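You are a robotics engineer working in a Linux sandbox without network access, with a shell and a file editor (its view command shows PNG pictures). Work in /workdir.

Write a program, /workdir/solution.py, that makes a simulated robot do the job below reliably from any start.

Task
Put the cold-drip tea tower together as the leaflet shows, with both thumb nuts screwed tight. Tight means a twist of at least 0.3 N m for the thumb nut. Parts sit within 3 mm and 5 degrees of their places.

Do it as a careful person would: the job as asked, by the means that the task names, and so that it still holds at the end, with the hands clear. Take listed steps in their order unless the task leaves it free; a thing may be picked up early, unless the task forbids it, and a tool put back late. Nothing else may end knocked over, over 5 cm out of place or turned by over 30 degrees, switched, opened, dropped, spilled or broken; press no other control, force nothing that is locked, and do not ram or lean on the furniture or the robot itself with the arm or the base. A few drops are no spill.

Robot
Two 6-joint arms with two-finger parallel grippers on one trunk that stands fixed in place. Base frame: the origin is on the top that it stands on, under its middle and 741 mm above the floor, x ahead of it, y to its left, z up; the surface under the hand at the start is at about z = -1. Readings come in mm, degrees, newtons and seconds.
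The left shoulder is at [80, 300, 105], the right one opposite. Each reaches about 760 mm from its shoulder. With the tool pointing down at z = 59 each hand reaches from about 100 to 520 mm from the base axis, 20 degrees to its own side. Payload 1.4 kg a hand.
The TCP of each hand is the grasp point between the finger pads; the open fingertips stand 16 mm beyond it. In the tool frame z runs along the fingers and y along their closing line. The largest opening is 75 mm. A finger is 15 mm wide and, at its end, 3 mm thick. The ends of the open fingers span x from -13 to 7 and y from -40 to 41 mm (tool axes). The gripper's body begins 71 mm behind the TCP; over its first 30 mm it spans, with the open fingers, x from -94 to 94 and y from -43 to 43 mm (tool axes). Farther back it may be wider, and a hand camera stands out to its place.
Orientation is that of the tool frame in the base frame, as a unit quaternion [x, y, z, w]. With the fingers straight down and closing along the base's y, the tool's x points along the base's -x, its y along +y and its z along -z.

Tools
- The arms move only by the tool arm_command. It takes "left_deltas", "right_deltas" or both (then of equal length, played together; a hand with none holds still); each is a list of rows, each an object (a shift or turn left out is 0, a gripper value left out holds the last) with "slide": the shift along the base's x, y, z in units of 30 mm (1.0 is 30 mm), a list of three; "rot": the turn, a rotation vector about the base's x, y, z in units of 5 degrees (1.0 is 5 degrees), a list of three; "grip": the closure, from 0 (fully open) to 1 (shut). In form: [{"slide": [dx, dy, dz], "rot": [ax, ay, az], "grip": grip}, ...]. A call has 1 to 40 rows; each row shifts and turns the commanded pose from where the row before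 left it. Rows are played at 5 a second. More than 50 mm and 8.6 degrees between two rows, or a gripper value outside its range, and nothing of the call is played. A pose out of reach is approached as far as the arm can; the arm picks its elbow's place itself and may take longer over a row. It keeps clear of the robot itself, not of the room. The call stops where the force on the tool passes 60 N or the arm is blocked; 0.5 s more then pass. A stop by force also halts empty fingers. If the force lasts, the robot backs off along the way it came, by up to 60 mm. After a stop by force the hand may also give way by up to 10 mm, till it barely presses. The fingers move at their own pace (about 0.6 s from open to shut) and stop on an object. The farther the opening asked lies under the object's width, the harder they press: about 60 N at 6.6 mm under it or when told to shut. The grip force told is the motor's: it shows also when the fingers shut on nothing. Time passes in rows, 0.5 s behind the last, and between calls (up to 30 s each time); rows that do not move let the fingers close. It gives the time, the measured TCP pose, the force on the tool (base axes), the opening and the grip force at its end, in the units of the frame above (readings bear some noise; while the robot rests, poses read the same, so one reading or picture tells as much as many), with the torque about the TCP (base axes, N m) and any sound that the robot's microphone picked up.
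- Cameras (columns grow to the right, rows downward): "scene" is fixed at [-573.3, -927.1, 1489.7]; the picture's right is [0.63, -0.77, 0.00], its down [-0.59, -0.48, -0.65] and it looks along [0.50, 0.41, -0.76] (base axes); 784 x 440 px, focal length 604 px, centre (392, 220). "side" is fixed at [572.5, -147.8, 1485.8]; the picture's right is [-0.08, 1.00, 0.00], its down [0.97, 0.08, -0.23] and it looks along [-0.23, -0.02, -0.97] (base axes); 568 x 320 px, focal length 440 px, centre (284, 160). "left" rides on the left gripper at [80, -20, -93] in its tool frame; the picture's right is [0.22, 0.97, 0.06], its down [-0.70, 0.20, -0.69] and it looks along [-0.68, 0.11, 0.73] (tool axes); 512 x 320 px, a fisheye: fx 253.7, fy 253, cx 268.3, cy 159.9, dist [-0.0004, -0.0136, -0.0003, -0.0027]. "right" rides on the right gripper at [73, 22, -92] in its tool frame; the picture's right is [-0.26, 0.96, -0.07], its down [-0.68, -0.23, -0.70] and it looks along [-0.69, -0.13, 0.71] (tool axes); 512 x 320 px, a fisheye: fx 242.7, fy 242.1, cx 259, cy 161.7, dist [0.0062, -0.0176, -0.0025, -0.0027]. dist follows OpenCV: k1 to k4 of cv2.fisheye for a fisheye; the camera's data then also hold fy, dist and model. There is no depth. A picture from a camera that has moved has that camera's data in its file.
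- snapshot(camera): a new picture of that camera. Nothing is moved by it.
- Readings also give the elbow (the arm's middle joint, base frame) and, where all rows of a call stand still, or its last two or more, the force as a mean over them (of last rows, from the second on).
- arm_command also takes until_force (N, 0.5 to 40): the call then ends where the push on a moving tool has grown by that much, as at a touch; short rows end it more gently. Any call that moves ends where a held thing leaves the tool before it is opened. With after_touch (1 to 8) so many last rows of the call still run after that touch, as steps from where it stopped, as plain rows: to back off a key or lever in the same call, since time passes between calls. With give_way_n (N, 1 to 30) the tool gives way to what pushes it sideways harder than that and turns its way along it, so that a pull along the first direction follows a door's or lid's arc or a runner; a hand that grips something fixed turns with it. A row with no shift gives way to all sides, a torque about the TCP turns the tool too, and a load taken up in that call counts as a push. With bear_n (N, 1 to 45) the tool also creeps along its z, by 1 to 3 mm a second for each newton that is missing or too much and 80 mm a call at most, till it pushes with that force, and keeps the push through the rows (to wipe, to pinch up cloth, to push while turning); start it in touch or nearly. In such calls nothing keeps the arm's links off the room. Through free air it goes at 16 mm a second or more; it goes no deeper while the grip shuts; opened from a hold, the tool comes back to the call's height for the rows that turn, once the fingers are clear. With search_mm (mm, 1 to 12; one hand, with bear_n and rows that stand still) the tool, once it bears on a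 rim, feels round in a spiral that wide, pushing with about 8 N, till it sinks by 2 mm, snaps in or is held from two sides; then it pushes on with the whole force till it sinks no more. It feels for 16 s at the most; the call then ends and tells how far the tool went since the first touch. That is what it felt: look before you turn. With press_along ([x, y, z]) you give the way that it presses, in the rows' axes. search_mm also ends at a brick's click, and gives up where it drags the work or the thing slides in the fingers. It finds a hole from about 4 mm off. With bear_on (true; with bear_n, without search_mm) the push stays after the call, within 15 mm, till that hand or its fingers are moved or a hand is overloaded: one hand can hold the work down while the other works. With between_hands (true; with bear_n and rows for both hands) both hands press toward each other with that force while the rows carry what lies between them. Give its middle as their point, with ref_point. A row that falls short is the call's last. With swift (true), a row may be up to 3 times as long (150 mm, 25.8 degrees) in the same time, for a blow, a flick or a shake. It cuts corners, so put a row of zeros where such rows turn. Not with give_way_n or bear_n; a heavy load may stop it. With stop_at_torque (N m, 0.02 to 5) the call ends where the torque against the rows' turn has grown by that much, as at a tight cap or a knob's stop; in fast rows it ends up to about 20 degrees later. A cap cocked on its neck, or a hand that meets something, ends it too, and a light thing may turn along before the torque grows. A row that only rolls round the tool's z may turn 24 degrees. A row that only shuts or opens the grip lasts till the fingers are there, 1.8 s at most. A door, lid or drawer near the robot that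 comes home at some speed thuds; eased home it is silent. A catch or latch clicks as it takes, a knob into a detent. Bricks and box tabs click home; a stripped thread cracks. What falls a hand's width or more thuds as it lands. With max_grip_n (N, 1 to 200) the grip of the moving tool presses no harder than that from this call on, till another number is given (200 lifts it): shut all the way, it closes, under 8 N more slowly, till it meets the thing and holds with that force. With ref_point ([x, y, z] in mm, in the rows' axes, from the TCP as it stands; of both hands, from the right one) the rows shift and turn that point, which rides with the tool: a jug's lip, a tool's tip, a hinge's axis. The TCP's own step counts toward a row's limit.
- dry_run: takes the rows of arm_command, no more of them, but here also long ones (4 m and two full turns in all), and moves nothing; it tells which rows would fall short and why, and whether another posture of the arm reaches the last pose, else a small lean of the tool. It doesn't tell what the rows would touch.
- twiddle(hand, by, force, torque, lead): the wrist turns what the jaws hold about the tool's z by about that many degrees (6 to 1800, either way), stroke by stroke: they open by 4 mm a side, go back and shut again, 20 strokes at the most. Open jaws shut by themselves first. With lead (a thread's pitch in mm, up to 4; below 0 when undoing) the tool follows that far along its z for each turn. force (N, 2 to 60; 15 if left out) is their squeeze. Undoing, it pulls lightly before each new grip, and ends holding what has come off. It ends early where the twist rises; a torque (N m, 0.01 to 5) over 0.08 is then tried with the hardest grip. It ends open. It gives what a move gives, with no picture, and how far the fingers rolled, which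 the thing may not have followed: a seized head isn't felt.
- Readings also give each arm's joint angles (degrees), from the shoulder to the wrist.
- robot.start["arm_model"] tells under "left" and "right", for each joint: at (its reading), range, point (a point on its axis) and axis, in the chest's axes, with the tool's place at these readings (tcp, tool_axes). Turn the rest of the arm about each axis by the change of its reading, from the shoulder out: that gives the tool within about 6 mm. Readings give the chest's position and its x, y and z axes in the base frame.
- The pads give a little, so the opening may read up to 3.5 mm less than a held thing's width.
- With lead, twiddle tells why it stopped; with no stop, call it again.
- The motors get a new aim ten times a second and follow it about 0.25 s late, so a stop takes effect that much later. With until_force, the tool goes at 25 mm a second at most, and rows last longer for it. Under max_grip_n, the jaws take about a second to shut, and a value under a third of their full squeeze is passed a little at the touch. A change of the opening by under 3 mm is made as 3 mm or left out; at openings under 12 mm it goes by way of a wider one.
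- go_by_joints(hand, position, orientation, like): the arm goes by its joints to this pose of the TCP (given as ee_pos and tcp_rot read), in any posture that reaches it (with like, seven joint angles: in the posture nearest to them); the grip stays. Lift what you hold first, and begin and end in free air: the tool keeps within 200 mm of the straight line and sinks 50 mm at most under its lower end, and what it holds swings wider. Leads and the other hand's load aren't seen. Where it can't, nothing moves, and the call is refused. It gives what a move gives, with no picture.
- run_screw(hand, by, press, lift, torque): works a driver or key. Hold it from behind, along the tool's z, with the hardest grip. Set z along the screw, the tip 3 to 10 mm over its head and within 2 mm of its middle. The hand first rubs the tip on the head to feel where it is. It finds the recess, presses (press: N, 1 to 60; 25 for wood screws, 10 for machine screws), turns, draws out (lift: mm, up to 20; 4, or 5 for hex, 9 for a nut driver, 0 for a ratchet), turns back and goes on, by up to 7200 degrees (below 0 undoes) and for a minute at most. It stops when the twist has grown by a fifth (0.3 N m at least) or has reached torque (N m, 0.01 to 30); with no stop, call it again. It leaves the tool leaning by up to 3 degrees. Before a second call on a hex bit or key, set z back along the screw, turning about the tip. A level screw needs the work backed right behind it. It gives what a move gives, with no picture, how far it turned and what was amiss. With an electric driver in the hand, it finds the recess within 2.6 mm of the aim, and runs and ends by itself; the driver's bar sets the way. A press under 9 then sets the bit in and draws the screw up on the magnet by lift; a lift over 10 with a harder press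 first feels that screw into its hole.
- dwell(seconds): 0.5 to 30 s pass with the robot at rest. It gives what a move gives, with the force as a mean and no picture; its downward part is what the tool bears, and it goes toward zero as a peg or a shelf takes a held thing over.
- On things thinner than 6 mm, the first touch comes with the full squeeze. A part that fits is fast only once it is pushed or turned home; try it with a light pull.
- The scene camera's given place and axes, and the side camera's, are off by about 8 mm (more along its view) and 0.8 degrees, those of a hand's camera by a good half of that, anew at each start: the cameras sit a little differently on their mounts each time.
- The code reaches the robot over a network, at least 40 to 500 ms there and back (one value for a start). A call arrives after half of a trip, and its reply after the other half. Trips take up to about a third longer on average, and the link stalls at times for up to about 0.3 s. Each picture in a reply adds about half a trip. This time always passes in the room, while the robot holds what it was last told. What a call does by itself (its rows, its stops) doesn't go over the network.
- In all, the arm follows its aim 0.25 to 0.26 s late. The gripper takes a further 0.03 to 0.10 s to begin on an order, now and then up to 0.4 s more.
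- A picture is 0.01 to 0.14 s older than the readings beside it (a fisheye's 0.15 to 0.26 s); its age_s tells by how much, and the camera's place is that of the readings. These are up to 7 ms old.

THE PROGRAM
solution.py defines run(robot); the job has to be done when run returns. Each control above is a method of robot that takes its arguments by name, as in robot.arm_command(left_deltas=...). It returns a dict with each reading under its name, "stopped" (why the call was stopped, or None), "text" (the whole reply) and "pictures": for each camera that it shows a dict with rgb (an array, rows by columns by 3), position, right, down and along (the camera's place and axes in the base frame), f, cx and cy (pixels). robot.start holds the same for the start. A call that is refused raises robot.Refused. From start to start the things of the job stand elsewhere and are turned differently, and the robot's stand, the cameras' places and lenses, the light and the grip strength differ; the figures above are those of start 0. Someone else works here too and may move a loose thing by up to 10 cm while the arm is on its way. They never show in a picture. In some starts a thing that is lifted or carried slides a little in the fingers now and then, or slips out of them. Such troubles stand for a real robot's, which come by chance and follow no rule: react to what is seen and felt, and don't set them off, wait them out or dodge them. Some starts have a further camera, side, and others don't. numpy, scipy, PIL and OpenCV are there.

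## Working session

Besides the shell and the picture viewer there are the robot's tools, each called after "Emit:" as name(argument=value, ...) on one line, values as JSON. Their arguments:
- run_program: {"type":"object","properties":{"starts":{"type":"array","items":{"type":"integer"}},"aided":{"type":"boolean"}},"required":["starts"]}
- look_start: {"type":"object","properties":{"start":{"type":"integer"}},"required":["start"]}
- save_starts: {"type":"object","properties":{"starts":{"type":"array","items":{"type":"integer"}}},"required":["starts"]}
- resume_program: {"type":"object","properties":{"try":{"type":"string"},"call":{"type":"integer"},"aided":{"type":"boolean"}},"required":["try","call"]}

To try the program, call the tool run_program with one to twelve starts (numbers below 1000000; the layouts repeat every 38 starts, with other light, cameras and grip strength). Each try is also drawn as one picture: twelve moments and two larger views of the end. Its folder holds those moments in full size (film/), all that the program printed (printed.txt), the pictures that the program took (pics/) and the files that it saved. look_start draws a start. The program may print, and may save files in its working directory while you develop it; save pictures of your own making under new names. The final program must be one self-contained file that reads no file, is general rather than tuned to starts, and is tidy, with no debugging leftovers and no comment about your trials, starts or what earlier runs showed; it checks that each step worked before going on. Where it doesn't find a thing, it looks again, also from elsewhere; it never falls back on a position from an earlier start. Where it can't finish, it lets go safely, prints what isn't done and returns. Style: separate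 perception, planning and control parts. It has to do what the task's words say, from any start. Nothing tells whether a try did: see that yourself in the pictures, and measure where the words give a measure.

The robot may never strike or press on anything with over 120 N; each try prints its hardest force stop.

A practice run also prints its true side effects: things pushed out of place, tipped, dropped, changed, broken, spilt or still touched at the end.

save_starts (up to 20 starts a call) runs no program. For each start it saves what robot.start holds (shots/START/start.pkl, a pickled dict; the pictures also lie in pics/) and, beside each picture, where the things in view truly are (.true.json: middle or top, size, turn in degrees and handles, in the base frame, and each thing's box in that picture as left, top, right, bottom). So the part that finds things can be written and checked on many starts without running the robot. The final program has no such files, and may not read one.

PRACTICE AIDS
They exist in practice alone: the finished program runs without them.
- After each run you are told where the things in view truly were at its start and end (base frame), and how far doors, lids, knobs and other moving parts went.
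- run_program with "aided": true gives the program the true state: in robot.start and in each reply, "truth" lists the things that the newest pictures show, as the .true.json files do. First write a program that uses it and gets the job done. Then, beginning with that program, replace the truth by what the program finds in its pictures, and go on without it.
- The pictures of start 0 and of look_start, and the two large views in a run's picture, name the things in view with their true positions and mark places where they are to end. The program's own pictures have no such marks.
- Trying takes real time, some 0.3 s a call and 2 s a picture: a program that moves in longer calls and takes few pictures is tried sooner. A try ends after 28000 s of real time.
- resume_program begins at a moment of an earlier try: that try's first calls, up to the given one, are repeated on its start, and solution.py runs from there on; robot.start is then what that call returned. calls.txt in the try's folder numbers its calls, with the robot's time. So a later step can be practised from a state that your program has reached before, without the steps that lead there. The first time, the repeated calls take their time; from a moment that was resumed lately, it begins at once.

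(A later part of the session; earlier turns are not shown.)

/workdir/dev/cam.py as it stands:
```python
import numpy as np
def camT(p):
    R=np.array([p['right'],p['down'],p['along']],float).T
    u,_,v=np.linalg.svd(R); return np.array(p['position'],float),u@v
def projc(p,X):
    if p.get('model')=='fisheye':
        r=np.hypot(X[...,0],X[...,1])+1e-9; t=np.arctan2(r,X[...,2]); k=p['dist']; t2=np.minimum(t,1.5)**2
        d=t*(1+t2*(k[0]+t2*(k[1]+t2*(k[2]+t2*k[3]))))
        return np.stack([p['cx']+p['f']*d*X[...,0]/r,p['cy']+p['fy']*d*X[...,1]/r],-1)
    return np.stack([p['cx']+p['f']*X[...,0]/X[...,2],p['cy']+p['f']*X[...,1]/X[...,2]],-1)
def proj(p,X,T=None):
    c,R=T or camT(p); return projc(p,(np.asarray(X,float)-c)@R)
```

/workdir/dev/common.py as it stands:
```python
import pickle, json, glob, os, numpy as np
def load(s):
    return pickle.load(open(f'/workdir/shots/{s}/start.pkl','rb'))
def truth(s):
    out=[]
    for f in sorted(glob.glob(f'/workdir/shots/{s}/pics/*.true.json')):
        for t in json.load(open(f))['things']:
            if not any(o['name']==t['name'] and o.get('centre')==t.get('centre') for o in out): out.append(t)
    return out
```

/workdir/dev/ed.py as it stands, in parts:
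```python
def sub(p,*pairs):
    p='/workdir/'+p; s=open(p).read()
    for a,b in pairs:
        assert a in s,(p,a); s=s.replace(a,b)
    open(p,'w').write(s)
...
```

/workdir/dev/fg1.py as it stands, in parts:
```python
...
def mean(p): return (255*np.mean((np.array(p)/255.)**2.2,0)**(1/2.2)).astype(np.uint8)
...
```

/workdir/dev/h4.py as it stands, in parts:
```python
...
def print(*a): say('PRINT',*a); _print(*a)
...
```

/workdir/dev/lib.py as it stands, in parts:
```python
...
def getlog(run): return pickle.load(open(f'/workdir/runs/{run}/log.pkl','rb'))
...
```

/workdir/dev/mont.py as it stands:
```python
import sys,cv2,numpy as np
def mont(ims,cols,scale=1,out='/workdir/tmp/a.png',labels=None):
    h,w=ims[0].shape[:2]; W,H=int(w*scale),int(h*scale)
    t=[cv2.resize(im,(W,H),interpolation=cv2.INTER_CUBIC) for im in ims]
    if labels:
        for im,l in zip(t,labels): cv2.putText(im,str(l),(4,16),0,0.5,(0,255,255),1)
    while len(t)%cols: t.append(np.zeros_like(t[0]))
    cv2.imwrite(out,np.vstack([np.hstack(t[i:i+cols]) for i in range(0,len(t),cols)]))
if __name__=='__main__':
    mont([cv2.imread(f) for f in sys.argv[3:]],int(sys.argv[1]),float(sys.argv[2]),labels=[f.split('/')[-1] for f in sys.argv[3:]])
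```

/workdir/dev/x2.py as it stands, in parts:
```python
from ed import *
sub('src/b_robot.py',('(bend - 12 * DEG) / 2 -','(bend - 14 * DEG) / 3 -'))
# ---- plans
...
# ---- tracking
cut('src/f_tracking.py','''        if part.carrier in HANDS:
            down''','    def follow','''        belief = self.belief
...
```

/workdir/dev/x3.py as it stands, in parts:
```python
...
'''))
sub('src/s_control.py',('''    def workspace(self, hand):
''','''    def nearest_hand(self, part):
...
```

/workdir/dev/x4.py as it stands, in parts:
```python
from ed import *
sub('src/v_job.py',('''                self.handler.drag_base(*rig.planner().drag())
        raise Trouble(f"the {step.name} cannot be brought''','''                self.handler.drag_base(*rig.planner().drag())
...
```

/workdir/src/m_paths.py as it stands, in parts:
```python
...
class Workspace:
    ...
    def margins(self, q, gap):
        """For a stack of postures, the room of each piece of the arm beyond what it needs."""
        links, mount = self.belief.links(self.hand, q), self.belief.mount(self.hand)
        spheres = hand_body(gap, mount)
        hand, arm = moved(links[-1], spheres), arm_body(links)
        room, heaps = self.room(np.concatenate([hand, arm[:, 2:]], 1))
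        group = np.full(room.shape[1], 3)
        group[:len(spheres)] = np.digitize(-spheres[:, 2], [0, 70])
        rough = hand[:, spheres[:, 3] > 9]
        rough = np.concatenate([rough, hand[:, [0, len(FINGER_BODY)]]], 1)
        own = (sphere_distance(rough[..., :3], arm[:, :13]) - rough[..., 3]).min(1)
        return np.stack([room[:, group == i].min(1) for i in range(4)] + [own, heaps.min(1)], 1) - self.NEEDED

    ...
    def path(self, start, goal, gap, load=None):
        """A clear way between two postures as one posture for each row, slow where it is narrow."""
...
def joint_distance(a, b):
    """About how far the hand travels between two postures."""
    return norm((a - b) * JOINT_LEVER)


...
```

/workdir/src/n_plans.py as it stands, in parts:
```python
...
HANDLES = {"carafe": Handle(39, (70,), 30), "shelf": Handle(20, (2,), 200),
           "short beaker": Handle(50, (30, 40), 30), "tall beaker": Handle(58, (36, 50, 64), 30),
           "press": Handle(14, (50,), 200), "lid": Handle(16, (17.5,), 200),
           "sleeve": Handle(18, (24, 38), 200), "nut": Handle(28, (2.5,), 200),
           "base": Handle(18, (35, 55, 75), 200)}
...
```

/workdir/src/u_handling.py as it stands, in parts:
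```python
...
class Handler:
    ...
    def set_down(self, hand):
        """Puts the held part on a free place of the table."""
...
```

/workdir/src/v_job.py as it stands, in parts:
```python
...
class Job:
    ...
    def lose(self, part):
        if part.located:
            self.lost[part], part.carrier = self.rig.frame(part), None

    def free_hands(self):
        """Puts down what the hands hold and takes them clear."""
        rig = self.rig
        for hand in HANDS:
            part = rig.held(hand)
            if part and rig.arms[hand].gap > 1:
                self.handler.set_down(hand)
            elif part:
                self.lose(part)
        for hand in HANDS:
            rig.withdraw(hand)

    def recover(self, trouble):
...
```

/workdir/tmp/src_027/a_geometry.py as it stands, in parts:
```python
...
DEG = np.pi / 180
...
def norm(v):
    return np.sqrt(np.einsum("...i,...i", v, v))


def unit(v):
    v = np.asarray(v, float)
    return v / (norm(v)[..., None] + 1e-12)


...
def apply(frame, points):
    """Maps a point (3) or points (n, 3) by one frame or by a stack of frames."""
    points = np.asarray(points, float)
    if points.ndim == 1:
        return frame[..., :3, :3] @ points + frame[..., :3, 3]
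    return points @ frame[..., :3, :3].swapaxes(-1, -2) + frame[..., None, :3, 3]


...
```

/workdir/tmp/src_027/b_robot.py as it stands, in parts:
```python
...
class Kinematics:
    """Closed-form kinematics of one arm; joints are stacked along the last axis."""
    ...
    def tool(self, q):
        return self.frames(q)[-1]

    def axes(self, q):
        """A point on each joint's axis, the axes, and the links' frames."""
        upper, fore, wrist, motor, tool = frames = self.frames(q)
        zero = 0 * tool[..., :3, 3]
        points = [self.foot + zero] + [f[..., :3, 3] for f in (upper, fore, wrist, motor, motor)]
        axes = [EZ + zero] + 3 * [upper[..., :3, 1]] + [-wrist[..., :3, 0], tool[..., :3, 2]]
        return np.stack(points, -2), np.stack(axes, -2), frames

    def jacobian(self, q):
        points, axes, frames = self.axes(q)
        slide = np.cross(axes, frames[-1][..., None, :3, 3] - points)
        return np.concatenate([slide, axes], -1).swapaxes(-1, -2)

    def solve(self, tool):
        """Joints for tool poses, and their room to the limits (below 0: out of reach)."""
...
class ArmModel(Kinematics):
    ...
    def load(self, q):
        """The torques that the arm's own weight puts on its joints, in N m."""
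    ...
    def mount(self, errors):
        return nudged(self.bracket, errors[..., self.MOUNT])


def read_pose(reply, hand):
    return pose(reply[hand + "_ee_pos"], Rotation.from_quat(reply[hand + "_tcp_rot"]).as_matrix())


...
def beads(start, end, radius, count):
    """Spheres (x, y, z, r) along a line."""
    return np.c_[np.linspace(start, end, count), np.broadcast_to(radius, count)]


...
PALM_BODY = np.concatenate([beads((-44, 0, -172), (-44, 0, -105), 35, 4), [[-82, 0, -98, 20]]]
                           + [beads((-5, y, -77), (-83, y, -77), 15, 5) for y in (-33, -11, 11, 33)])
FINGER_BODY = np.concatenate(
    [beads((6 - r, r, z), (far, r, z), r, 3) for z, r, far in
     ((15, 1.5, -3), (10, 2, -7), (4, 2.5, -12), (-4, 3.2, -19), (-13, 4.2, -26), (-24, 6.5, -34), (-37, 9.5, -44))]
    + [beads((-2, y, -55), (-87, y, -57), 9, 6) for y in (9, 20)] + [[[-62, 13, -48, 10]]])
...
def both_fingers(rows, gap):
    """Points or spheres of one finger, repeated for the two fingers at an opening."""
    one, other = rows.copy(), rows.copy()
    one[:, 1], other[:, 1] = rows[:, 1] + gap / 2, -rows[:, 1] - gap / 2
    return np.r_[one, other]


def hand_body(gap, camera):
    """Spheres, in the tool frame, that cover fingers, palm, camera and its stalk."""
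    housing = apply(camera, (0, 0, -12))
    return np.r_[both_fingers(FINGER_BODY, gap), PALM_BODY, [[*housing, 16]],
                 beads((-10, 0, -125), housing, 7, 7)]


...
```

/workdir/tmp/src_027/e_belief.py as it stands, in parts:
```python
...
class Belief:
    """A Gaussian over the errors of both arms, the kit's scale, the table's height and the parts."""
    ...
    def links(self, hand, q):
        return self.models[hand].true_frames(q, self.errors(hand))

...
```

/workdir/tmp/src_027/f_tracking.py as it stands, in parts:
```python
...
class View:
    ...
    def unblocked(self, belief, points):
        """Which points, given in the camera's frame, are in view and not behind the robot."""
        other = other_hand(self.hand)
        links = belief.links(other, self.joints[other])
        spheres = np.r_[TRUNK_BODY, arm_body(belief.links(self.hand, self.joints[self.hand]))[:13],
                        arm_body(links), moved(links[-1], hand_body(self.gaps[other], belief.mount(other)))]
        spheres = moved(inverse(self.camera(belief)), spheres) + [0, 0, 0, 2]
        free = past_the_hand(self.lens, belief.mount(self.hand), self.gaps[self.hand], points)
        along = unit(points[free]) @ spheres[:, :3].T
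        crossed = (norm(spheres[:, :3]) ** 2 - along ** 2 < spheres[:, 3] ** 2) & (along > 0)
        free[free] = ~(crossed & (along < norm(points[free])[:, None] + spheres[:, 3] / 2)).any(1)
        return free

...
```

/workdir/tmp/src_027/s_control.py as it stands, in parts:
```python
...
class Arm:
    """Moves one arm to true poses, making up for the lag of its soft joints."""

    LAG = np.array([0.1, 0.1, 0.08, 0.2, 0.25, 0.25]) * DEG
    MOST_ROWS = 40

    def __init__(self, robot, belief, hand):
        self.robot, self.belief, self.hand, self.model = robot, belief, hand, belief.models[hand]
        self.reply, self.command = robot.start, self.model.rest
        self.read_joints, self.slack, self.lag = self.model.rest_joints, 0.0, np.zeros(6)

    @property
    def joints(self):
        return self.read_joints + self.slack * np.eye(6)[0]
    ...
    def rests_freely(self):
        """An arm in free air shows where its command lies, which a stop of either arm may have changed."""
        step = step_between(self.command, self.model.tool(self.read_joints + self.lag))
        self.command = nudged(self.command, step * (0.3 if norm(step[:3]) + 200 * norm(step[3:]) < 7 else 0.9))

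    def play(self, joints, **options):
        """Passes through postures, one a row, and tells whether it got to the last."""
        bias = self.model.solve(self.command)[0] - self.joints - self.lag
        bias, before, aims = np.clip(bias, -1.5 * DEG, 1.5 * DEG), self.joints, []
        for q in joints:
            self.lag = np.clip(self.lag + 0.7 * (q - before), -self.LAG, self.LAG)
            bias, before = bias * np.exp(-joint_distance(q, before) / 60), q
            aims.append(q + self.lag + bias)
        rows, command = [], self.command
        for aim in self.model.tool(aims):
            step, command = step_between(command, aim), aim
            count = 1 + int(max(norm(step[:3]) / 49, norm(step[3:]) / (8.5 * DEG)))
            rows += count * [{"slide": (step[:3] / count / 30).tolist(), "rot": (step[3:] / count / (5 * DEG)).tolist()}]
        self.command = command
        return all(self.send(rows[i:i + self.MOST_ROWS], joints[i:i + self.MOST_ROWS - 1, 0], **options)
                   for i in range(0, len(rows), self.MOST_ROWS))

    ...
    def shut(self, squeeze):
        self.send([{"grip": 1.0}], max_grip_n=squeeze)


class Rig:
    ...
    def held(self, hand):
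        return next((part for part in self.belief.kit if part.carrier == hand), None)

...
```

View /workdir/tmp/a.png

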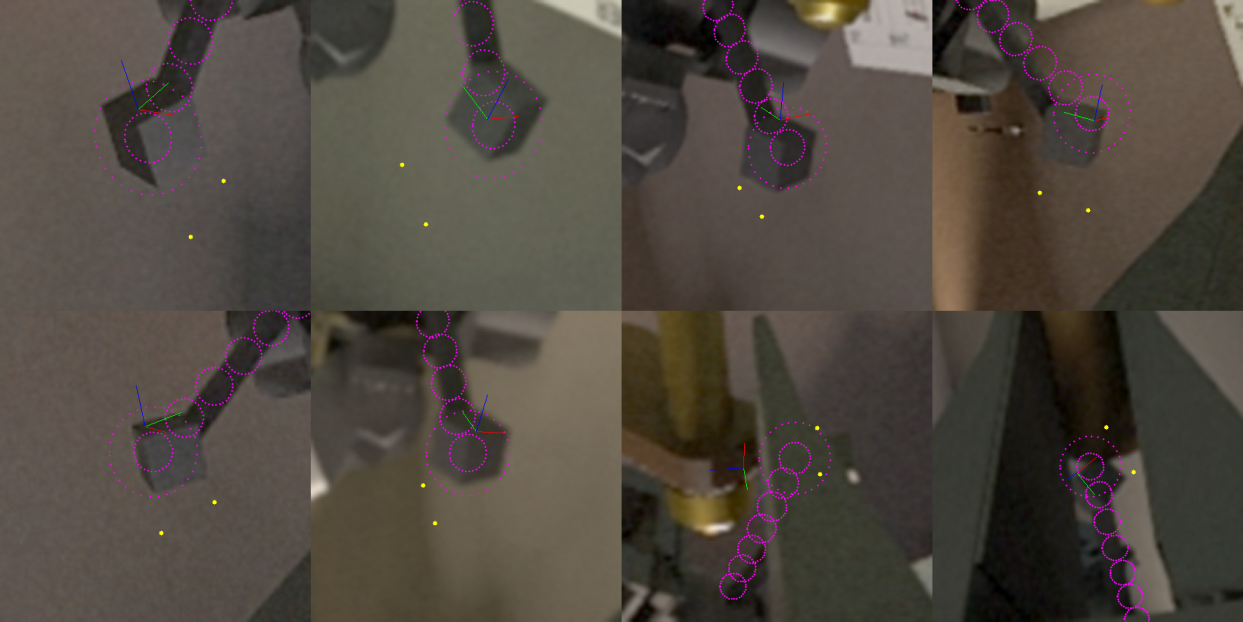

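```bash
cd /workdir; cat src/n_plans.py
```

```text
# =============================================================================
# Planning: the leaflet's steps, grasps and transfers
# =============================================================================

# Where a part's foot ends in the base's frame (x, z), the height at which it meets
# its guide, and how well it has to be lined up there.
Step = collections.namedtuple("Step", "name kind x z entry tolerance")
LOWER_DECK = POST_TOP + SHELF_THICKNESS
UPPER_DECK = LOWER_DECK + SLEEVE_LENGTH + SHELF_THICKNESS
STEPS = [
    Step("carafe", "carafe", 0, RECESS_FLOOR, SLAB_TOP, 0.8),
    Step("lower shelf", "shelf", 0, POST_TOP, ROD_TOP, 0.7),
    Step("short beaker", "short beaker", 0, LOWER_DECK - BEAKER_FOOT, LOWER_DECK, 0.8),
    Step("leaf press", "press", 0, LOWER_DECK + 3, LOWER_DECK + 51, 0.7),
    Step("first sleeve", "sleeve", -ROD_X, LOWER_DECK, ROD_TOP, 0.6),
    Step("second sleeve", "sleeve", ROD_X, LOWER_DECK, ROD_TOP, 0.6),
    Step("upper shelf", "shelf", 0, UPPER_DECK - SHELF_THICKNESS, ROD_TOP, 0.7),
    Step("first thumb nut", "nut", -ROD_X, ROD_TOP - 7, ROD_TOP, 0.6),
    Step("second thumb nut", "nut", ROD_X, ROD_TOP - 7, ROD_TOP, 0.6),
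    Step("tall beaker", "tall beaker", 0, UPPER_DECK - BEAKER_FOOT, UPPER_DECK, 0.8),
    Step("lid", "lid", 0, UPPER_DECK + 71, UPPER_DECK + 79, 0.8)]

# A part's width between the pads, the heights on it that the fingertips may come down to,
# and the squeeze.
Handle = collections.namedtuple("Handle", "width heights squeeze")
HANDLES = {"carafe": Handle(39, (70,), 30), "shelf": Handle(20, (2,), 200),
           "short beaker": Handle(50, (30, 40), 30), "tall beaker": Handle(58, (36, 50, 64), 30),
           "press": Handle(14, (50,), 200), "lid": Handle(16, (17.5,), 200),
           "sleeve": Handle(18, (24, 38), 200), "nut": Handle(28, (2.5,), 200),
           "base": Handle(18, (35, 55, 75), 200)}
STAND_OFF, LIFT, HOVER = 55.0, 36.0, 10.0
TILTS = np.arange(-55, 76, 5) * DEG
NUT_GRIP, NUT_TILTS, NUT_HEADINGS = 4 * EZ, np.arange(25, 70, 10) * DEG, np.arange(180, -181, -2.5) * DEG

Transfer = collections.namedtuple("Transfer", "cost hand part grasp site")
PostHold = collections.namedtuple("PostHold", "hand tool way_out")
Stroke = collections.namedtuple("Stroke", "hand tilt first last")


class Site(collections.namedtuple("Site", "carrier local drop tolerance")):
    """A place for a part on the base or the table, which it comes down to over some height."""

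    def frame(self, belief):
        return belief.carrier_frame(self.carrier, None) @ self.local


def site_of(step, belief):
    return Site(belief.base, pose(np.array([step.x, 0, step.z]) * belief.scale),
                (step.entry - step.z) * belief.scale, step.tolerance)


def opening(kind, scale, spare):
    return min(HANDLES[kind].width * scale + (0.7 if kind == "shelf" else 1) * spare, 75)


def hold(point, heading, tilt):
    """The tool pose with the pads over a point and the fingertips at its height."""
    rotation = tool_rotation(heading, tilt)
    tips = (FINGER_OUTLINE[1:5] @ rotation[2]).min()
    return pose(np.subtract(point, np.r_[(rotation @ PAD)[:2], tips]), rotation)


def spins(kind):
    """The turns about its axis that leave a part the same."""
    return upright((0, 0, 0), np.arange(0, 360, 180 if kind == "shelf" else 7.5) * DEG)


def holds(kind, scale):
    """Tool poses in the frame of a standing part, and a cost for each."""
    if kind == "shelf":
        angles = np.array([45, 55, 65, 75, 90, 105, 115, 125, 135]) * DEG
        spots = [((26.8 * scale * np.cos(a), 26.8 * scale * np.sin(a), 2), a + side)
                 for a in angles for side in (-np.pi / 2, np.pi / 2)]
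    else:
        spots = [((0, 0, height * scale), 0) for height in HANDLES[kind].heights]
    tools = np.array([hold(point, heading, tilt) for point, heading in spots for tilt in TILTS])
    rim_edge_on = (kind == "carafe") * np.exp(-((TILTS - 52 * DEG) / (12 * DEG)) ** 2)
    return tools, np.tile(0.4 * (TILTS < 0) + 0.3 * (TILTS - 25 * DEG) ** 2 + 1.2 * rim_edge_on, len(spots))


def fallen_holds(kind, scale, local):
    """The same for a part that lies in some pose on the table; a nut can be taken any way round."""
    points = apply(local, np.outer(np.add(HANDLES[kind].heights, 8) * scale, EZ))
    headings = np.arctan2(local[1, 2], local[0, 2]) + np.arange(0, 360, 45 if kind == "nut" else 180) * DEG
    tools = inverse(local) @ [hold((x, y, max(z - 8, 2.5)), heading, tilt)
                              for x, y, z in points for heading in headings for tilt in TILTS[2:-2:2]]
    return tools, 0.4 * (tools[:, 2, 0] > 0) + 3 * np.abs(tools[:, 2, 1])


def backed(tools, distance):
    return shifted(tools, -distance * tools[..., :3, 2])


def worst_strain(stages, where=True):
    """The greatest strain over stages of (workspace, tool poses, opening)."""
    cost = np.where(where, np.zeros(stages[0][1].shape[:-2]), np.inf)
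    for space, tools, gap in stages:
        cost = np.maximum(cost, space.strain(tools, gap, np.isfinite(cost)))
    return cost


def ways_out(tools):
    """Shifts by which open fingers may leave a part: up, along themselves, or level."""
    along = tools[..., :3, 2]
    return [32 * EZ + 0 * along, -45 * along, -40 * unit(along * [1, 1, 0]) + 6 * EZ]


def pick_strain(space, part, tools, where=True):
    scale = space.belief.scale
    stages = [(space, backed(tools, d), opening(part.kind, scale, 20)) for d in (0, 20, STAND_OFF)]
    stages.append((space.changed({part: None}), shifted(tools, LIFT * EZ), opening(part.kind, scale, 0)))
    return worst_strain(stages, where)


def place_strain(space, part, site, tools, where=True):
    scale = space.belief.scale
    before, after = space.changed({part: None}), space.changed({part: site.frame(space.belief)})
    heights = np.linspace(site.drop + HOVER, 0, 2 + int(site.drop / 30))[:-1]
    stages = [(before, shifted(tools, z * EZ), opening(part.kind, scale, 0)) for z in heights]
    gap = opening(part.kind, scale, 14)
    cost = worst_strain(stages + [(after, tools, gap)], where)
    leave = [worst_strain([(after, shifted(tools, share * way), gap) for share in (1, 0.4)], np.isfinite(cost))
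             for way in ways_out(tools)]
    return np.maximum(cost, np.min(leave, 0))


def plan_transfer(space, part, site, whim):
    """The best way for one hand to take a part to a site; whim gives a random cost for each hold."""
    belief, frame = space.belief, space.frames[part]
    tools, liking = (fallen_holds(part.kind, belief.scale, shifted(frame, -belief.level * EZ))
                     if has_fallen(frame) else holds(part.kind, belief.scale))
    grasps, releases = (at @ spins(part.kind) @ tools[:, None] for at in (frame, site.frame(belief)))
    usable = (belief.joints_for(space.hand, grasps)[1] > 0) & (np.abs(grasps[..., 2, 1]) < 0.3)
    place = place_strain(space, part, site, releases, usable.any(1, keepdims=True)).min(1, keepdims=True)
    pick = pick_strain(space, part, grasps, usable & np.isfinite(place))
    cost = liking[:, None] + place + pick + whim(pick.shape)
    return Transfer(cost.min(), space.hand, part, grasps.reshape(-1, 4, 4)[cost.argmin()], site)


def plan_release(space, part, site):
    """The strain and the tool pose for bringing a part to a site as it now sits in the hand."""
    tools = site.frame(space.belief) @ spins(part.kind) @ inverse(space.belief.local(part))
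    cost = place_strain(space, part, site, tools)
    return cost.min(), tools[cost.argmin()]


def tool_for(part, local, goal, rotation):
    """The tool pose, turned about as given, that brings a held part to a goal."""
    if part.kind == "shelf":
        return max(goal @ spins(part.kind) @ inverse(local), key=lambda tool: (tool[:3, :3] * rotation).sum())
    axis = np.cross(rotation @ local[:3, 2], goal[:3, 2])
    rotation = turn(unit(axis) * np.arcsin(min(norm(axis), 1))) @ rotation
    return pose(goal[:3, 3] - rotation @ local[:3, 3], rotation)


def free_spots(space, part, near):
    """Points on the table with room for a part and the fingers, the roomiest and nearest first."""
    belief, chosen = space.belief, []
    spots = grid((170, -505), (545, 505), 25).reshape(-1, 3)
    others = [each for each in belief.parts if each.carrier == TABLE and each is not part]
    room = np.min([beside_parts(belief, others, spots)] + [at_cells(heap.side, spots) for heap in space.heaps], 0)
    room = room - part.shape.radius * belief.scale
    merit = np.minimum(room, 90) - norm(spots - near) / 6
    merit[room < (12 if part.kind == "shelf" else 30)] = -np.inf
    while len(chosen) < 8 and np.isfinite(merit.max()):
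        chosen.append(spots[merit.argmax()])
        merit[norm(spots - chosen[-1]) < 90] = -np.inf
    return chosen


def table_sites(kind, spots, rest):
    yaws = (180, 135, 225, 90, 270, 0) if has_fallen(rest) else (0, 90, 45, 135) if kind == "shelf" else (0,)
    return [Site(TABLE, upright(spot, yaw * DEG) @ rest, 0.0, 4.0) for spot in spots for yaw in yaws]


def free_sites(space, part, near):
    """Places at which a part can stand, followed by some at which a held or fallen part can lie."""
    spots, rests = free_spots(space, part, near), list(fallen_poses(part.kind, space.belief.scale))
    sites = table_sites(part.kind, spots, pose())
    if rests and (part.carrier in HANDS or has_fallen(space.belief.local(part))):
        sites += table_sites(part.kind, spots[:4], rests[0])
    return sites


class Planner:
    """Chooses hands and holds.  Each arm is planned for with the other one parked."""

    MIDDLE = np.array([320.0, 0.0, 0.0])

    def __init__(self, spaces, variety=0):
        self.spaces, self.belief = spaces, spaces[0].belief
        self.whim = functools.partial(np.random.default_rng(variety).uniform, 0, 0.4 * variety)

    def direct(self, parts, site, elsewhere=None):
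        plans = [plan_transfer(space.changed(elsewhere or {}), part, site, self.whim)
                 for space in self.spaces for part in parts]
        return min(plans, key=lambda plan: plan.cost)

    def can_grasp(self, parts):
        return any(np.isfinite(self.direct([part], Site(TABLE, self.belief.local(part), 0, 4)).cost) for part in parts)

    def route(self, parts, site):
        """The first transfer on the way of one of these parts to a site: direct, or by way of the table."""
        best = self.direct(parts, site)
        for part in parts:
            for stop in free_sites(self.spaces[0], part, self.MIDDLE):
                if best.cost < 4.5:
                    break
                onward = self.direct([part], site, {part: stop.frame(self.belief)}).cost
                if onward + 2 < best.cost:
                    first = self.direct([part], stop)
                    best = min(best, first._replace(cost=max(first.cost, onward) + 2), key=lambda plan: plan.cost)
        return best if np.isfinite(best.cost) else None

    def fetch(self, parts):
        """A transfer that brings a fallen part to the middle of the table, as nearly upright as it can."""
        for part in [part for part in parts if has_fallen(self.belief.local(part))]:
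            local, spots = self.belief.local(part), free_spots(self.spaces[0], part, self.MIDDLE)[:3]
            rests = [pose(), *fallen_poses(part.kind, self.belief.scale), shifted(local, local[:3, 3] * [-1, -1, 0])]
            for rest in sorted(rests, key=lean_of):
                for stop in table_sites(part.kind, spots, rest):
                    plan = self.direct([part], stop)
                    if np.isfinite(plan.cost):
                        return plan
        return None

    def post_holds(self, space, sides=(-ROD_X, ROD_X)):
        """Tool poses that hold a post of the base or a sleeve on it, their approaches and their strain."""
        belief = self.belief
        frame, gap = belief.frame(belief.base), opening("base", belief.scale, 20)
        sleeved = all(part.carrier is belief.base for part in belief.kit if part.kind == "sleeve")
        heights = HANDLES["base"].heights + (LOWER_DECK + 20, LOWER_DECK + 40) * sleeved
        tools = np.array([hold((0, 0, z * belief.scale), 0, tilt) for z in heights for tilt in np.r_[-55:90:10] * DEG])
        tools = np.array([frame @ pose(x * belief.scale * EX) @ spins("sleeve")[:, None] @ tools for x in sides])
        tools = tools.reshape(-1, 4, 4)
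        there = space.strain(tools, gap)
        ways = np.array(ways_out(tools)[1:])
        costs = np.array([worst_strain([(space, shifted(tools, share * way), gap) for share in (1.3, 0.5)],
                                       np.isfinite(there)) for way in ways])
        return tools, 1.3 * ways[costs.argmin(0), np.arange(len(tools))], np.maximum(there, costs.min(0))

    def drag(self):
        """A hold on a post, and a clear shift that slides the base towards the middle of the table."""
        belief, plans = self.belief, []
        frame = belief.frame(belief.base)
        others = [part for part in belief.parts if part.carrier == TABLE and part is not belief.base]
        outline = apply(frame, belief.scale * grid((-105, -60), (105, 60), 15).reshape(-1, 3))
        for space, angle in itertools.product(self.spaces, (0, -0.5, 0.5, -1, 1)):
            shift = 35 * turn_about(EZ, angle) @ unit((self.MIDDLE - frame[:3, 3]) * [1, 1, 0])
            if beside_parts(belief, others, outline + shift).min() > 10:
                tools, ways, cost = self.post_holds(space)
                tower = {part: shifted(at, shift) for part, at in space.frames.items() if part not in others}
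                after = [(space.changed(tower), shifted(tools, shift + share * ways), 38) for share in (0, 1)]
                cost = cost + worst_strain(after, np.isfinite(cost)) + tools[:, 2, 3] / 100 + abs(angle)
                cost -= (tools[:, :3, 3] - frame[:3, 3]) @ unit(shift) / 100
                i = cost.argmin()
                plans.append((cost[i], PostHold(space.hand, tools[i], ways[i]), shift))
        cost, *plan = min(plans, key=lambda plan: plan[0], default=[np.inf])
        if not np.isfinite(cost):
            raise Trouble("the tower is out of reach and cannot be pulled nearer")
        return plan

    def nut_centre(self, step):
        return apply(self.belief.frame(self.belief.base), np.array([step.x, 0, UPPER_DECK]) * self.belief.scale)

    def turns(self, space, step):
        """Tool poses on a step's nut for each tilt and heading, and which of them are clear."""
        centre = self.nut_centre(step) + NUT_GRIP
        turns = np.array([[hold(centre, heading, tilt) for heading in NUT_HEADINGS] for tilt in NUT_TILTS])
        stages = [(space, shifted(turns, z * EZ), 42) for z in (0, 28)]
        return turns, np.isfinite(worst_strain(stages, self.belief.joints_for(space.hand, turns)[1] > 2.5 * DEG))

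    def strokes(self, space, turns, clear):
        """The longest stroke at each tilt, with its cost."""
        for tilt, strain in zip(NUT_TILTS, space.strain(turns, 42, clear)):
            run = longest_run(strain < 2.5)[:72]
            if len(run) > 12:
                yield strain[run].mean() + 100 / len(run), Stroke(space.hand, tilt, *NUT_HEADINGS[run[[0, -1]]])

    def free_stroke(self, step):
        """A long stroke of one hand on a step's nut."""
        plans = [plan for space in self.spaces for plan in self.strokes(space, *self.turns(space, step))]
        return min(plans)[1] if plans else None

    def braced_stroke(self, step):
        """A hold of one hand on the tower, and a stroke of the other on a step's nut."""
        plans = []
        for space, other in (self.spaces, self.spaces[::-1]):
            turns, clear = self.turns(space, step)
            tools, ways, cost = self.post_holds(other)
            cost = cost + (norm((tools[:, :3, 3] - self.nut_centre(step))[:, :2]) < 50) + self.whim(len(cost))
            for _ in range(10 if clear.any() else 0):
                i = cost.argmin()
                if np.isfinite(cost[i]):
                    beside = space.with_other(self.belief.joints_for(other.hand, tools[i])[0])
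                    plans += [(cost[i] + more, PostHold(other.hand, tools[i], ways[i]), stroke)
                              for more, stroke in self.strokes(beside, turns, clear)]
                cost[norm(backed(tools, 120)[:, :3, 3] - backed(tools[i], 120)[:3, 3]) < 60] = np.inf
        return min(plans, key=lambda plan: plan[0])[1:] if plans else None


def longest_run(flags):
    """The indices of the longest unbroken run of true values."""
    labels, count = ndimage.label(flags)
    return max((np.flatnonzero(labels == i + 1) for i in range(count)), key=len, default=[])
```

```bash
cd /workdir/dev; cat > u4.py <<'E'
from lib import *
if not os.path.exists('../tmp/u4.pkl'):
    R=[]
    for run in sorted(os.listdir('../runs')):
        if not run.startswith(('028','027','026')): continue
        try: L=getlog(run)
        except Exception: continue
        bel=Belief(L[0][2]); prev={}
        for n,(name,k,o) in enumerate(L):
            if name!='arm_command' or 'cmd' not in o: continue
            h='left' if 'left_deltas' in k else 'right'; m=bel.models[h]
            if o['stopped']: prev={}; continue
            rows=k[h+'_deltas']; q=m.solve(read_pose(o,h))[0]; c=m.solve(o['cmd'])[0]
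            if h in prev and 'slide' in rows[0] and 'stop_at_torque' not in k:
                q0,c0,l0=prev[h]; d=30*np.sum([r['slide'] for r in rows],0)
                if norm(m.tool(c)[:3,3]-m.tool(c0)[:3,3]-d)<.05: R.append((h,q0,c0,l0,q,c,o['lag'],len(rows),'until_force' in k))
            prev[h]=(q,c,o['lag'])
    pickle.dump(R,open('../tmp/u4.pkl','wb'))
R=pickle.load(open('../tmp/u4.pkl','rb')); K=Kinematics('left')
q0,c0,l0,q1,c1,l1,rows,uf=[np.array([r[i] for r in R]) for i in range(1,9)]
J=K.jacobian(q1); J0=K.jacobian(q0); P=lambda q:K.tool(q)[:,:3,3]
bend=(q1[:,2]-np.arctan2(60,245))/DEG; dist=norm(P(c1)-P(c0)); rot=norm(np.einsum('nij,nj->ni',J[:,3:],c1-c0))
jd=joint_distance(c1,c0); cd=np.hypot(dist,200*rot)
def show(name,pred):
    e=P(c1-pred)-P(q1); e=norm(e); out=[]
    for a,b in ((0,26),(26,36),(36,60),(60,180)):
        out.append(' '.join('%.2f/%.1f'%tuple(np.percentile(e[(bend>=a)&(bend<b)&(cd>=x)&(cd<y)],[50,90])) for x,y in ((0,4),(4,16),(16,70))))
    print('%-14s'%name,' | '.join(out))
bias=c0-q0-l0
show('now',l1+np.clip(bias,-1.5*DEG,1.5*DEG)*np.exp(-jd/60)[:,None])
show('noclip',l1+bias*np.exp(-jd/60)[:,None])
show('none',l1)
for D in (15,30,60,120):
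  for g in (1,.8): show('cart%d %.1f'%(D,g),l1+g*bias*np.exp(-cd/D)[:,None])
# radial part treated separately
ax=K.axes(q0)[0]; rad=unit(ax[:,3]-ax[:,1])
soft=np.linalg.svd(J0*np.array([1,1,1,200,200,200])[:,None])[2][:,-1]
s=(bias*soft).sum(1,keepdims=True)*soft
for g in (0,.5,1): show('soft %.1f'%g,l1+(bias-(1-g)*s)*np.exp(-cd/30)[:,None])
E
python u4.py
```

```text
now            2.01/4.1 2.16/6.1 2.56/4.9 | 1.40/2.8 1.53/7.0 1.46/3.2 | 1.07/2.0 1.42/3.8 1.63/3.9 | 0.98/2.0 1.81/7.4 1.32/2.7
noclip         1.60/3.0 1.74/3.0 2.55/4.9 | 1.32/2.6 1.55/5.3 1.46/3.2 | 1.06/2.0 1.37/3.6 1.63/3.9 | 0.91/1.7 1.83/7.4 1.32/2.6
none           2.15/3.4 1.98/4.1 2.86/5.0 | 2.08/3.6 2.12/5.4 1.50/3.3 | 1.72/3.1 1.71/3.3 1.84/3.9 | 1.84/4.6 2.27/7.6 1.61/3.5
cart15 1.0     1.55/3.0 1.64/3.0 2.81/4.9 | 1.28/2.4 1.47/5.2 1.44/3.3 | 1.04/1.9 1.32/3.5 1.73/3.9 | 0.93/1.7 1.70/7.2 1.45/3.0
cart15 0.8     1.55/2.9 1.43/2.7 2.82/4.9 | 1.23/2.5 1.57/5.3 1.45/3.3 | 1.04/1.9 1.37/3.0 1.78/3.9 | 1.03/2.0 1.69/7.2 1.48/3.0
cart30 1.0     1.60/3.1 1.93/3.6 2.81/5.2 | 1.33/2.6 1.48/5.2 1.48/3.3 | 1.04/2.0 1.34/4.2 1.63/3.8 | 0.91/1.7 1.94/7.3 1.28/2.6
cart30 0.8     1.61/2.9 1.69/3.1 2.86/5.1 | 1.23/2.5 1.54/5.2 1.45/3.2 | 1.03/1.9 1.31/3.6 1.66/3.8 | 1.00/1.9 1.77/7.3 1.33/2.7
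cart60 1.0     1.63/3.2 1.93/4.1 2.44/4.8 | 1.35/2.7 1.54/5.7 1.65/3.1 | 1.06/2.0 1.28/4.5 1.61/3.8 | 0.91/1.8 2.12/7.5 1.19/2.6
cart60 0.8     1.61/2.9 1.73/3.3 2.59/4.9 | 1.23/2.5 1.47/5.1 1.55/3.1 | 1.03/1.9 1.33/4.0 1.64/3.7 | 0.99/1.9 1.87/7.3 1.25/2.6
cart120 1.0    1.65/3.2 2.03/4.4 2.57/4.5 | 1.34/2.7 1.66/6.0 1.71/3.0 | 1.06/2.0 1.31/4.7 1.61/3.7 | 0.91/1.8 2.19/7.6 1.17/2.5
cart120 0.8    1.59/2.9 1.76/3.4 2.52/4.7 | 1.23/2.5 1.51/5.1 1.70/3.1 | 1.02/1.9 1.30/4.2 1.61/3.9 | 0.99/1.9 1.97/7.4 1.20/2.6
soft 0.0       1.76/3.0 1.94/3.6 2.76/5.2 | 1.27/2.5 1.47/5.9 1.47/3.2 | 1.07/2.0 1.30/4.1 1.61/3.8 | 0.95/1.8 1.97/7.4 1.26/2.6
soft 0.5       1.68/3.0 1.90/3.6 2.78/5.2 | 1.30/2.5 1.48/5.5 1.48/3.2 | 1.05/1.9 1.29/4.2 1.64/3.8 | 0.92/1.7 1.98/7.4 1.27/2.6
soft 1.0       1.60/3.1 1.93/3.6 2.81/5.2 | 1.33/2.6 1.48/5.2 1.48/3.3 | 1.04/2.0 1.34/4.2 1.63/3.8 | 0.91/1.7 1.94/7.3 1.28/2.6
```

```bash
cd /workdir; cat > /tmp/e.py <<'E'
import sys; sys.path.insert(0,'/workdir/dev')
from ed import *
sub('src/b_robot.py',('''def hand_body(gap, camera):
    """Spheres, in the tool frame, that cover fingers, palm, camera and its stalk."""
    housing = apply(camera, (0, 0, -12))
    return np.r_[both_fingers(FINGER_BODY, gap), PALM_BODY, [[*housing, 16]],
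                 beads((-10, 0, -125), housing, 7, 7)]
''','''def hand_body(gap, given, fitted):
    """Spheres, in the tool frame, that cover fingers, palm, and the camera with its stalk, as given and as fitted."""
    housings = [apply(camera, (0, 0, -12)) for camera in (given, fitted)]
    return np.r_[both_fingers(FINGER_BODY, gap), PALM_BODY, beads(*housings, 18, 2),
                 beads((-10, 0, -125), np.mean(housings, 0), 7, 7)]
'''))
sub('src/f_tracking.py',('hand_body(self.gaps[other], belief.mount(other))','belief.hand_body(other, self.gaps[other])'))
sub('src/m_paths.py',('''        links, mount = self.belief.links(self.hand, q), self.belief.mount(self.hand)
        spheres = hand_body(gap, mount)
''','''        links, spheres = self.belief.links(self.hand, q), self.belief.hand_body(self.hand, gap)
'''))
sub('src/s_control.py',('''        bias = self.model.solve(self.command)[0] - self.joints - self.lag
        bias, before, aims = np.clip(bias, -1.5 * DEG, 1.5 * DEG), self.joints, []
''','''        bias, before, aims = self.model.solve(self.command)[0] - self.joints - self.lag, self.joints, []
        bias /= max(step_length(self.model.jacobian(before) @ bias) / self.MOST_BIAS, 1)
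'''),('    MOST_ROWS = 40\n','    MOST_ROWS, MOST_BIAS = 40, 11.0\n'),
('(0.3 if norm(step[:3]) + 200 * norm(step[3:]) < 7 else 0.9)','(0.3 if step_length(step) < 7 else 0.9)'))
sub('src/v_job.py',('''            part = rig.held(hand)
            if part and rig.arms[hand].gap > 1:
                self.handler.set_down(hand)
            elif part:
                self.lose(part)
''','''            part = rig.held(hand)
            if part:
                rig.arms[hand].shut(HANDLES[part.kind].squeeze)
                if rig.arms[hand].gap > 1:
                    self.handler.set_down(hand)
                else:
                    self.lose(part)
'''))
E
python /tmp/e.py; cat src/e_belief.py; sed -n 1,127p src/a_geometry.py; cat dev/t9.py; cat dev/f1.py
```

```text
# =============================================================================
# Perception: one joint estimate of the arms' errors and the parts' poses
# =============================================================================

TABLE = "table"
KIT = ["base", "shelf", "shelf", "board", "sleeve", "sleeve", "lid", "tall beaker", "short beaker",
       "press", "carafe", "nut", "nut"]


class Part:
    """A part of the kit.  Once located, it rides on a carrier: the table, a hand or the base."""

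    def __init__(self, kind, first):
        self.kind, self.shape, self.slot = kind, SHAPES[kind], slice(first, first + 6)
        self.carrier, self.local, self.misses = None, pose(), 0

    @property
    def located(self):
        return self.carrier.located if isinstance(self.carrier, Part) else self.carrier is not None


def on_table(shift, yaw=0.0):
    """The spread of a pose that can only slide and spin."""
    return np.array([shift, shift, 0.05, 0.02 * DEG, 0.02 * DEG, yaw])


class Belief:
    """A Gaussian over the errors of both arms, the kit's scale, the table's height and the parts."""

    ARMS = {"left": slice(0, 30), "right": slice(30, 60)}
    SCALE, LEVEL = 60, 61
    SPREAD = np.r_[ArmModel.SPREAD, ArmModel.SPREAD, 0.05, 7.0, np.zeros(6 * len(KIT))]

    def __init__(self, start):
        self.models = {hand: ArmModel(hand, start) for hand in HANDS}
        self.kit = [Part(kind, self.LEVEL + 1 + 6 * i) for i, kind in enumerate(KIT)]
        self.base = self.kit[0]
        self.state = np.r_[ArmModel.USUAL, ArmModel.USUAL, 1.0, -3.0, np.zeros(6 * len(KIT))]
        self.covariance = np.diag(self.SPREAD ** 2)

    def variant(self, state, covariance=None):
        """This belief with another state; a stack of states gives stacks of poses."""
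        other = copy.copy(self)
        other.state = state
        other.covariance = self.covariance if covariance is None else covariance
        return other

    def adopt(self, other):
        self.state, self.covariance = other.state, other.covariance

    def saved(self):
        """A record of all that is believed, to go back to if a guess fails."""
        return self.state.copy(), self.covariance.copy(), [(part.carrier, part.local) for part in self.kit]

    def restore(self, record):
        self.state, self.covariance = record[0].copy(), record[1].copy()
        for part, placing in zip(self.kit, record[2]):
            part.carrier, part.local = placing

    @property
    def parts(self):
        return [part for part in self.kit if part.located]

    @property
    def scale(self):
        return self.state[..., self.SCALE]

    @property
    def level(self):
        return self.state[..., self.LEVEL]

    def errors(self, hand):
        return self.state[..., self.ARMS[hand]]

    def links(self, hand, q):
        return self.models[hand].true_frames(q, self.errors(hand))

    def tool(self, hand, q):
        return self.links(hand, q)[-1]

    def mount(self, hand):
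        return self.models[hand].mount(self.errors(hand))

    def joints_for(self, hand, tool):
        return self.models[hand].joints_for(tool, self.errors(hand))

    def local(self, part):
        return nudged(part.local, self.state[..., part.slot])

    def carrier_frame(self, carrier, joints):
        if carrier == TABLE:
            return pose(np.multiply.outer(self.level, EZ))
        return self.tool(carrier, joints[carrier]) if carrier in HANDS else self.frame(carrier, joints)

    def frame(self, part, joints=None):
        """A part's pose; one that is in a hand needs the arms' joints."""
        return self.carrier_frame(part.carrier, joints) @ self.local(part)

    def put(self, part, carrier, frame, spread, joints=None):
        """Starts anew with a part's pose."""
        part.carrier, part.local = carrier, inverse(self.carrier_frame(carrier, joints)) @ frame
        part.misses = self.state[part.slot] = self.covariance[part.slot] = self.covariance[:, part.slot] = 0
        self.loosen(part, spread)

    def loosen(self, part, spread, pivot=None):
        """Allows for a part having shifted, and turned about its foot or a point of its carrier."""
        root = np.diag(spread)
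        if pivot is not None:
            root[:3, 3:] = np.cross(root[3:, 3:], self.local(part)[:3, 3] - pivot).T
        self.covariance[part.slot, part.slot] += root @ root.T

    def arm_moved(self, hand, travel):
        """The error that the arm's model leaves unexplained changes with its posture."""
        drift = np.arange(len(self.state))[self.ARMS[hand]][ArmModel.DRIFT]
        kept = np.exp(-(travel + 20) / 70)
        self.state[drift] *= kept
        self.covariance[drift] *= kept
        self.covariance[:, drift] *= kept
        self.covariance[drift, drift] += (1 - kept ** 2) * ArmModel.SPREAD[ArmModel.DRIFT] ** 2
"""Assembles the cold-drip tea tower with two arms.

Units are mm, radians and newtons.  Poses are 4x4 matrices in the base frame.
The file has these parts: geometry, models (robot and kit), perception,
planning, control, and the job itself.
"""
import collections
import copy
import functools
import itertools
import time

import cv2
import numpy as np
from scipy import ndimage
from scipy.optimize import linear_sum_assignment
from scipy.spatial.transform import Rotation

HANDS = ("left", "right")
DEG = np.pi / 180
EX, EY, EZ = np.eye(3)


class Trouble(Exception):
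    """A step could not be done or did not work."""


def other_hand(hand):
    return HANDS[1 - HANDS.index(hand)]


# =============================================================================
# Geometry
# =============================================================================

def norm(v):
    return np.sqrt(np.einsum("...i,...i", v, v))


def unit(v):
    v = np.asarray(v, float)
    return v / (norm(v)[..., None] + 1e-12)


def wrap(angle, period=2 * np.pi):
    return (angle + period / 2) % period - period / 2


def corner_distance(a, b):
    """The signed distance to a corner, from those to its two faces."""
    return np.hypot(np.maximum(a, 0), np.maximum(b, 0)) + np.minimum(np.maximum(a, b), 0)


def turn(vector):
    """Rotation matrices of rotation vectors."""
    v = np.asarray(vector, float)
    angle = norm(v)[..., None, None] + 1e-12
    k = np.zeros(v.shape[:-1] + (3, 3))
    k[..., 2, 1], k[..., 0, 2], k[..., 1, 0] = v[..., 0], v[..., 1], v[..., 2]
    k = (k - k.swapaxes(-1, -2)) / angle
    return np.eye(3) + np.sin(angle) * k + (1 - np.cos(angle)) * (k @ k)


def turn_about(axis, angle):
    return turn(np.multiply.outer(angle, axis))


def turn_vector(rotation):
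    return Rotation.from_matrix(rotation).as_rotvec()


def pose(position=(0, 0, 0), rotation=np.eye(3)):
    position, rotation = np.asarray(position, float), np.asarray(rotation)
    shape = np.broadcast_shapes(position.shape[:-1], rotation.shape[:-2])
    out = np.zeros(shape + (4, 4))
    out[..., :3, :3], out[..., :3, 3], out[..., 3, 3] = rotation, position, 1
    return out


def upright(position, yaw=0.0):
    return pose(position, turn_about(EZ, yaw))


def inverse(frame):
    back = frame[..., :3, :3].swapaxes(-1, -2)
    return pose(-(back @ frame[..., :3, 3:])[..., 0], back)


def apply(frame, points):
    """Maps a point (3) or points (n, 3) by one frame or by a stack of frames."""
    points = np.asarray(points, float)
    if points.ndim == 1:
        return frame[..., :3, :3] @ points + frame[..., :3, 3]
    return points @ frame[..., :3, :3].swapaxes(-1, -2) + frame[..., None, :3, 3]


def shifted(frame, shift):
    return pose(frame[..., :3, 3] + shift, frame[..., :3, :3])


def nudged(frame, step):
    """The frame shifted by step[:3] and turned by step[3:] about its own origin."""
    return pose(frame[..., :3, 3] + step[..., :3], turn(step[..., 3:]) @ frame[..., :3, :3])


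def step_between(start, end):
    """The step for which nudged(start, step) is end."""
    return np.r_[end[:3, 3] - start[:3, 3], turn_vector(end[:3, :3] @ start[:3, :3].T)]


def swung(frame, pivot, vector):
    """The frame turned by a rotation vector about a point."""
    return pose(pivot, turn(vector)) @ shifted(frame, -np.asarray(pivot))


def yaw_of(frame):
    return np.arctan2(frame[1, 0], frame[0, 0])


def lean_of(frame):
    return np.arccos(np.clip(frame[2, 2], -1, 1))


def tool_rotation(heading, tilt, roll=0.0):
    """Fingers pointing down, then tilted up towards a heading; they close level at roll 0."""
    down = np.diag([-1.0, 1.0, -1.0])
    return turn_about(EZ, heading) @ turn_about(-EY, tilt) @ down @ turn_about(EZ, roll)
from lib import *
def hyp(run,n,L=None,show=True):
    L=L or getlog(run); b,v=recview(L,n); part=[p for p in b.kit if p.carrier==v.hand][0]; T=Tracker(b); rec=b.saved(); out=[]
    tt=[t for t in L[n][2]['truth'] if KIND.get(t['name'])==part.kind]; tb=[t for t in L[n][2]['truth'] if KIND.get(t['name'])=='base']
    for shift,spread,pivot in T.changes(v,part):
        b.restore(rec); part.local=shifted(part.local,shift); b.loosen(part,spread,pivot); T.fit(v,[part]); F=b.frame(part,v.joints); c=apply(F,part.shape.middle*b.scale)
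        e=min([c-t['centre'] for t in tt],key=norm) if tt else np.zeros(3); out.append((v.match(part),e))
        if show: print(shift,'%.2f/%d'%v.match(part),e)
    return out
if __name__=='__main__':
    for n in sys.argv[2:]: print(n); hyp(sys.argv[1],int(n))
from lib import *
def test(run,kind,n0,n1,show=True):
    L=getlog(run); N=[i for i in range(n0,n1+1) if 'rec' in L[i][2]]
    b,_=recview(L,N[-1]); cks=[pickle.load(open(f,'rb')) for f in glob.glob(f'/workdir/runs/{run}/ck_*.pkl')]; b.covariance=max([c for c in cks if c['n']<=n1],key=lambda c:c['n'])['cov']
    P=[p for p in b.kit if p.kind==kind]; part=([p for p in P if not p.located]+P)[0]; part.carrier=None
    V=[logview(L,n) for n in N]; T=[t for n in N for t in L[n][2]['truth'] if KIND.get(t['name'])==kind]; t=max(T[::-1],key=lambda t:t.get('tilt',0)); print(N,t['centre'],t['tilt'])
    t0=time.time(); F=Finder(Tracker(b),V,norm((CELLS-t['centre'])[...,:2])<200); print('guesses',[g[:2,3] for g in F.guesses('nut')])
    R=[]; ta=F.try_at
    def tr(part,l,*a): r=ta(part,l,*a); R.append((r.share,apply(b.frame(part),part.shape.middle*b.scale),b.frame(part)[:3,2])); return r
    F.try_at=tr; F.locate([part],True); print('time %.0f n %d'%(time.time()-t0,len(R)))
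    for r in sorted(R,key=lambda r:-r[0])[:6]: print('  %.2f'%r[0],r[1],r[2])
    if show:
        ims=[]
        c=((np.array(t['centre'])-CELLS[0,0])[:2]/CELL).astype(int); m=np.uint8(255*F.bare.clip(0,1))[max(c[1]-50,0):c[1]+50,max(c[0]-80,0):c[0]+80]
        ims=[cv2.cvtColor(cv2.resize(m,(768,480)),cv2.COLOR_GRAY2BGR)]+[cv2.resize(overlay(V[i],b),(768,480),interpolation=cv2.INTER_AREA) for i in np.argsort([-at_cells(q,np.array([t['centre']],float))[0] for q in F.qualities])[:3]]
        ims+=[0*ims[0]]*(4-len(ims)); cv2.imwrite('/workdir/tmp/a.png',np.vstack([np.hstack(ims[:2]),np.hstack(ims[2:])]))
if __name__=='__main__': test(sys.argv[1],sys.argv[2],int(sys.argv[3]),int(sys.argv[4]))
```

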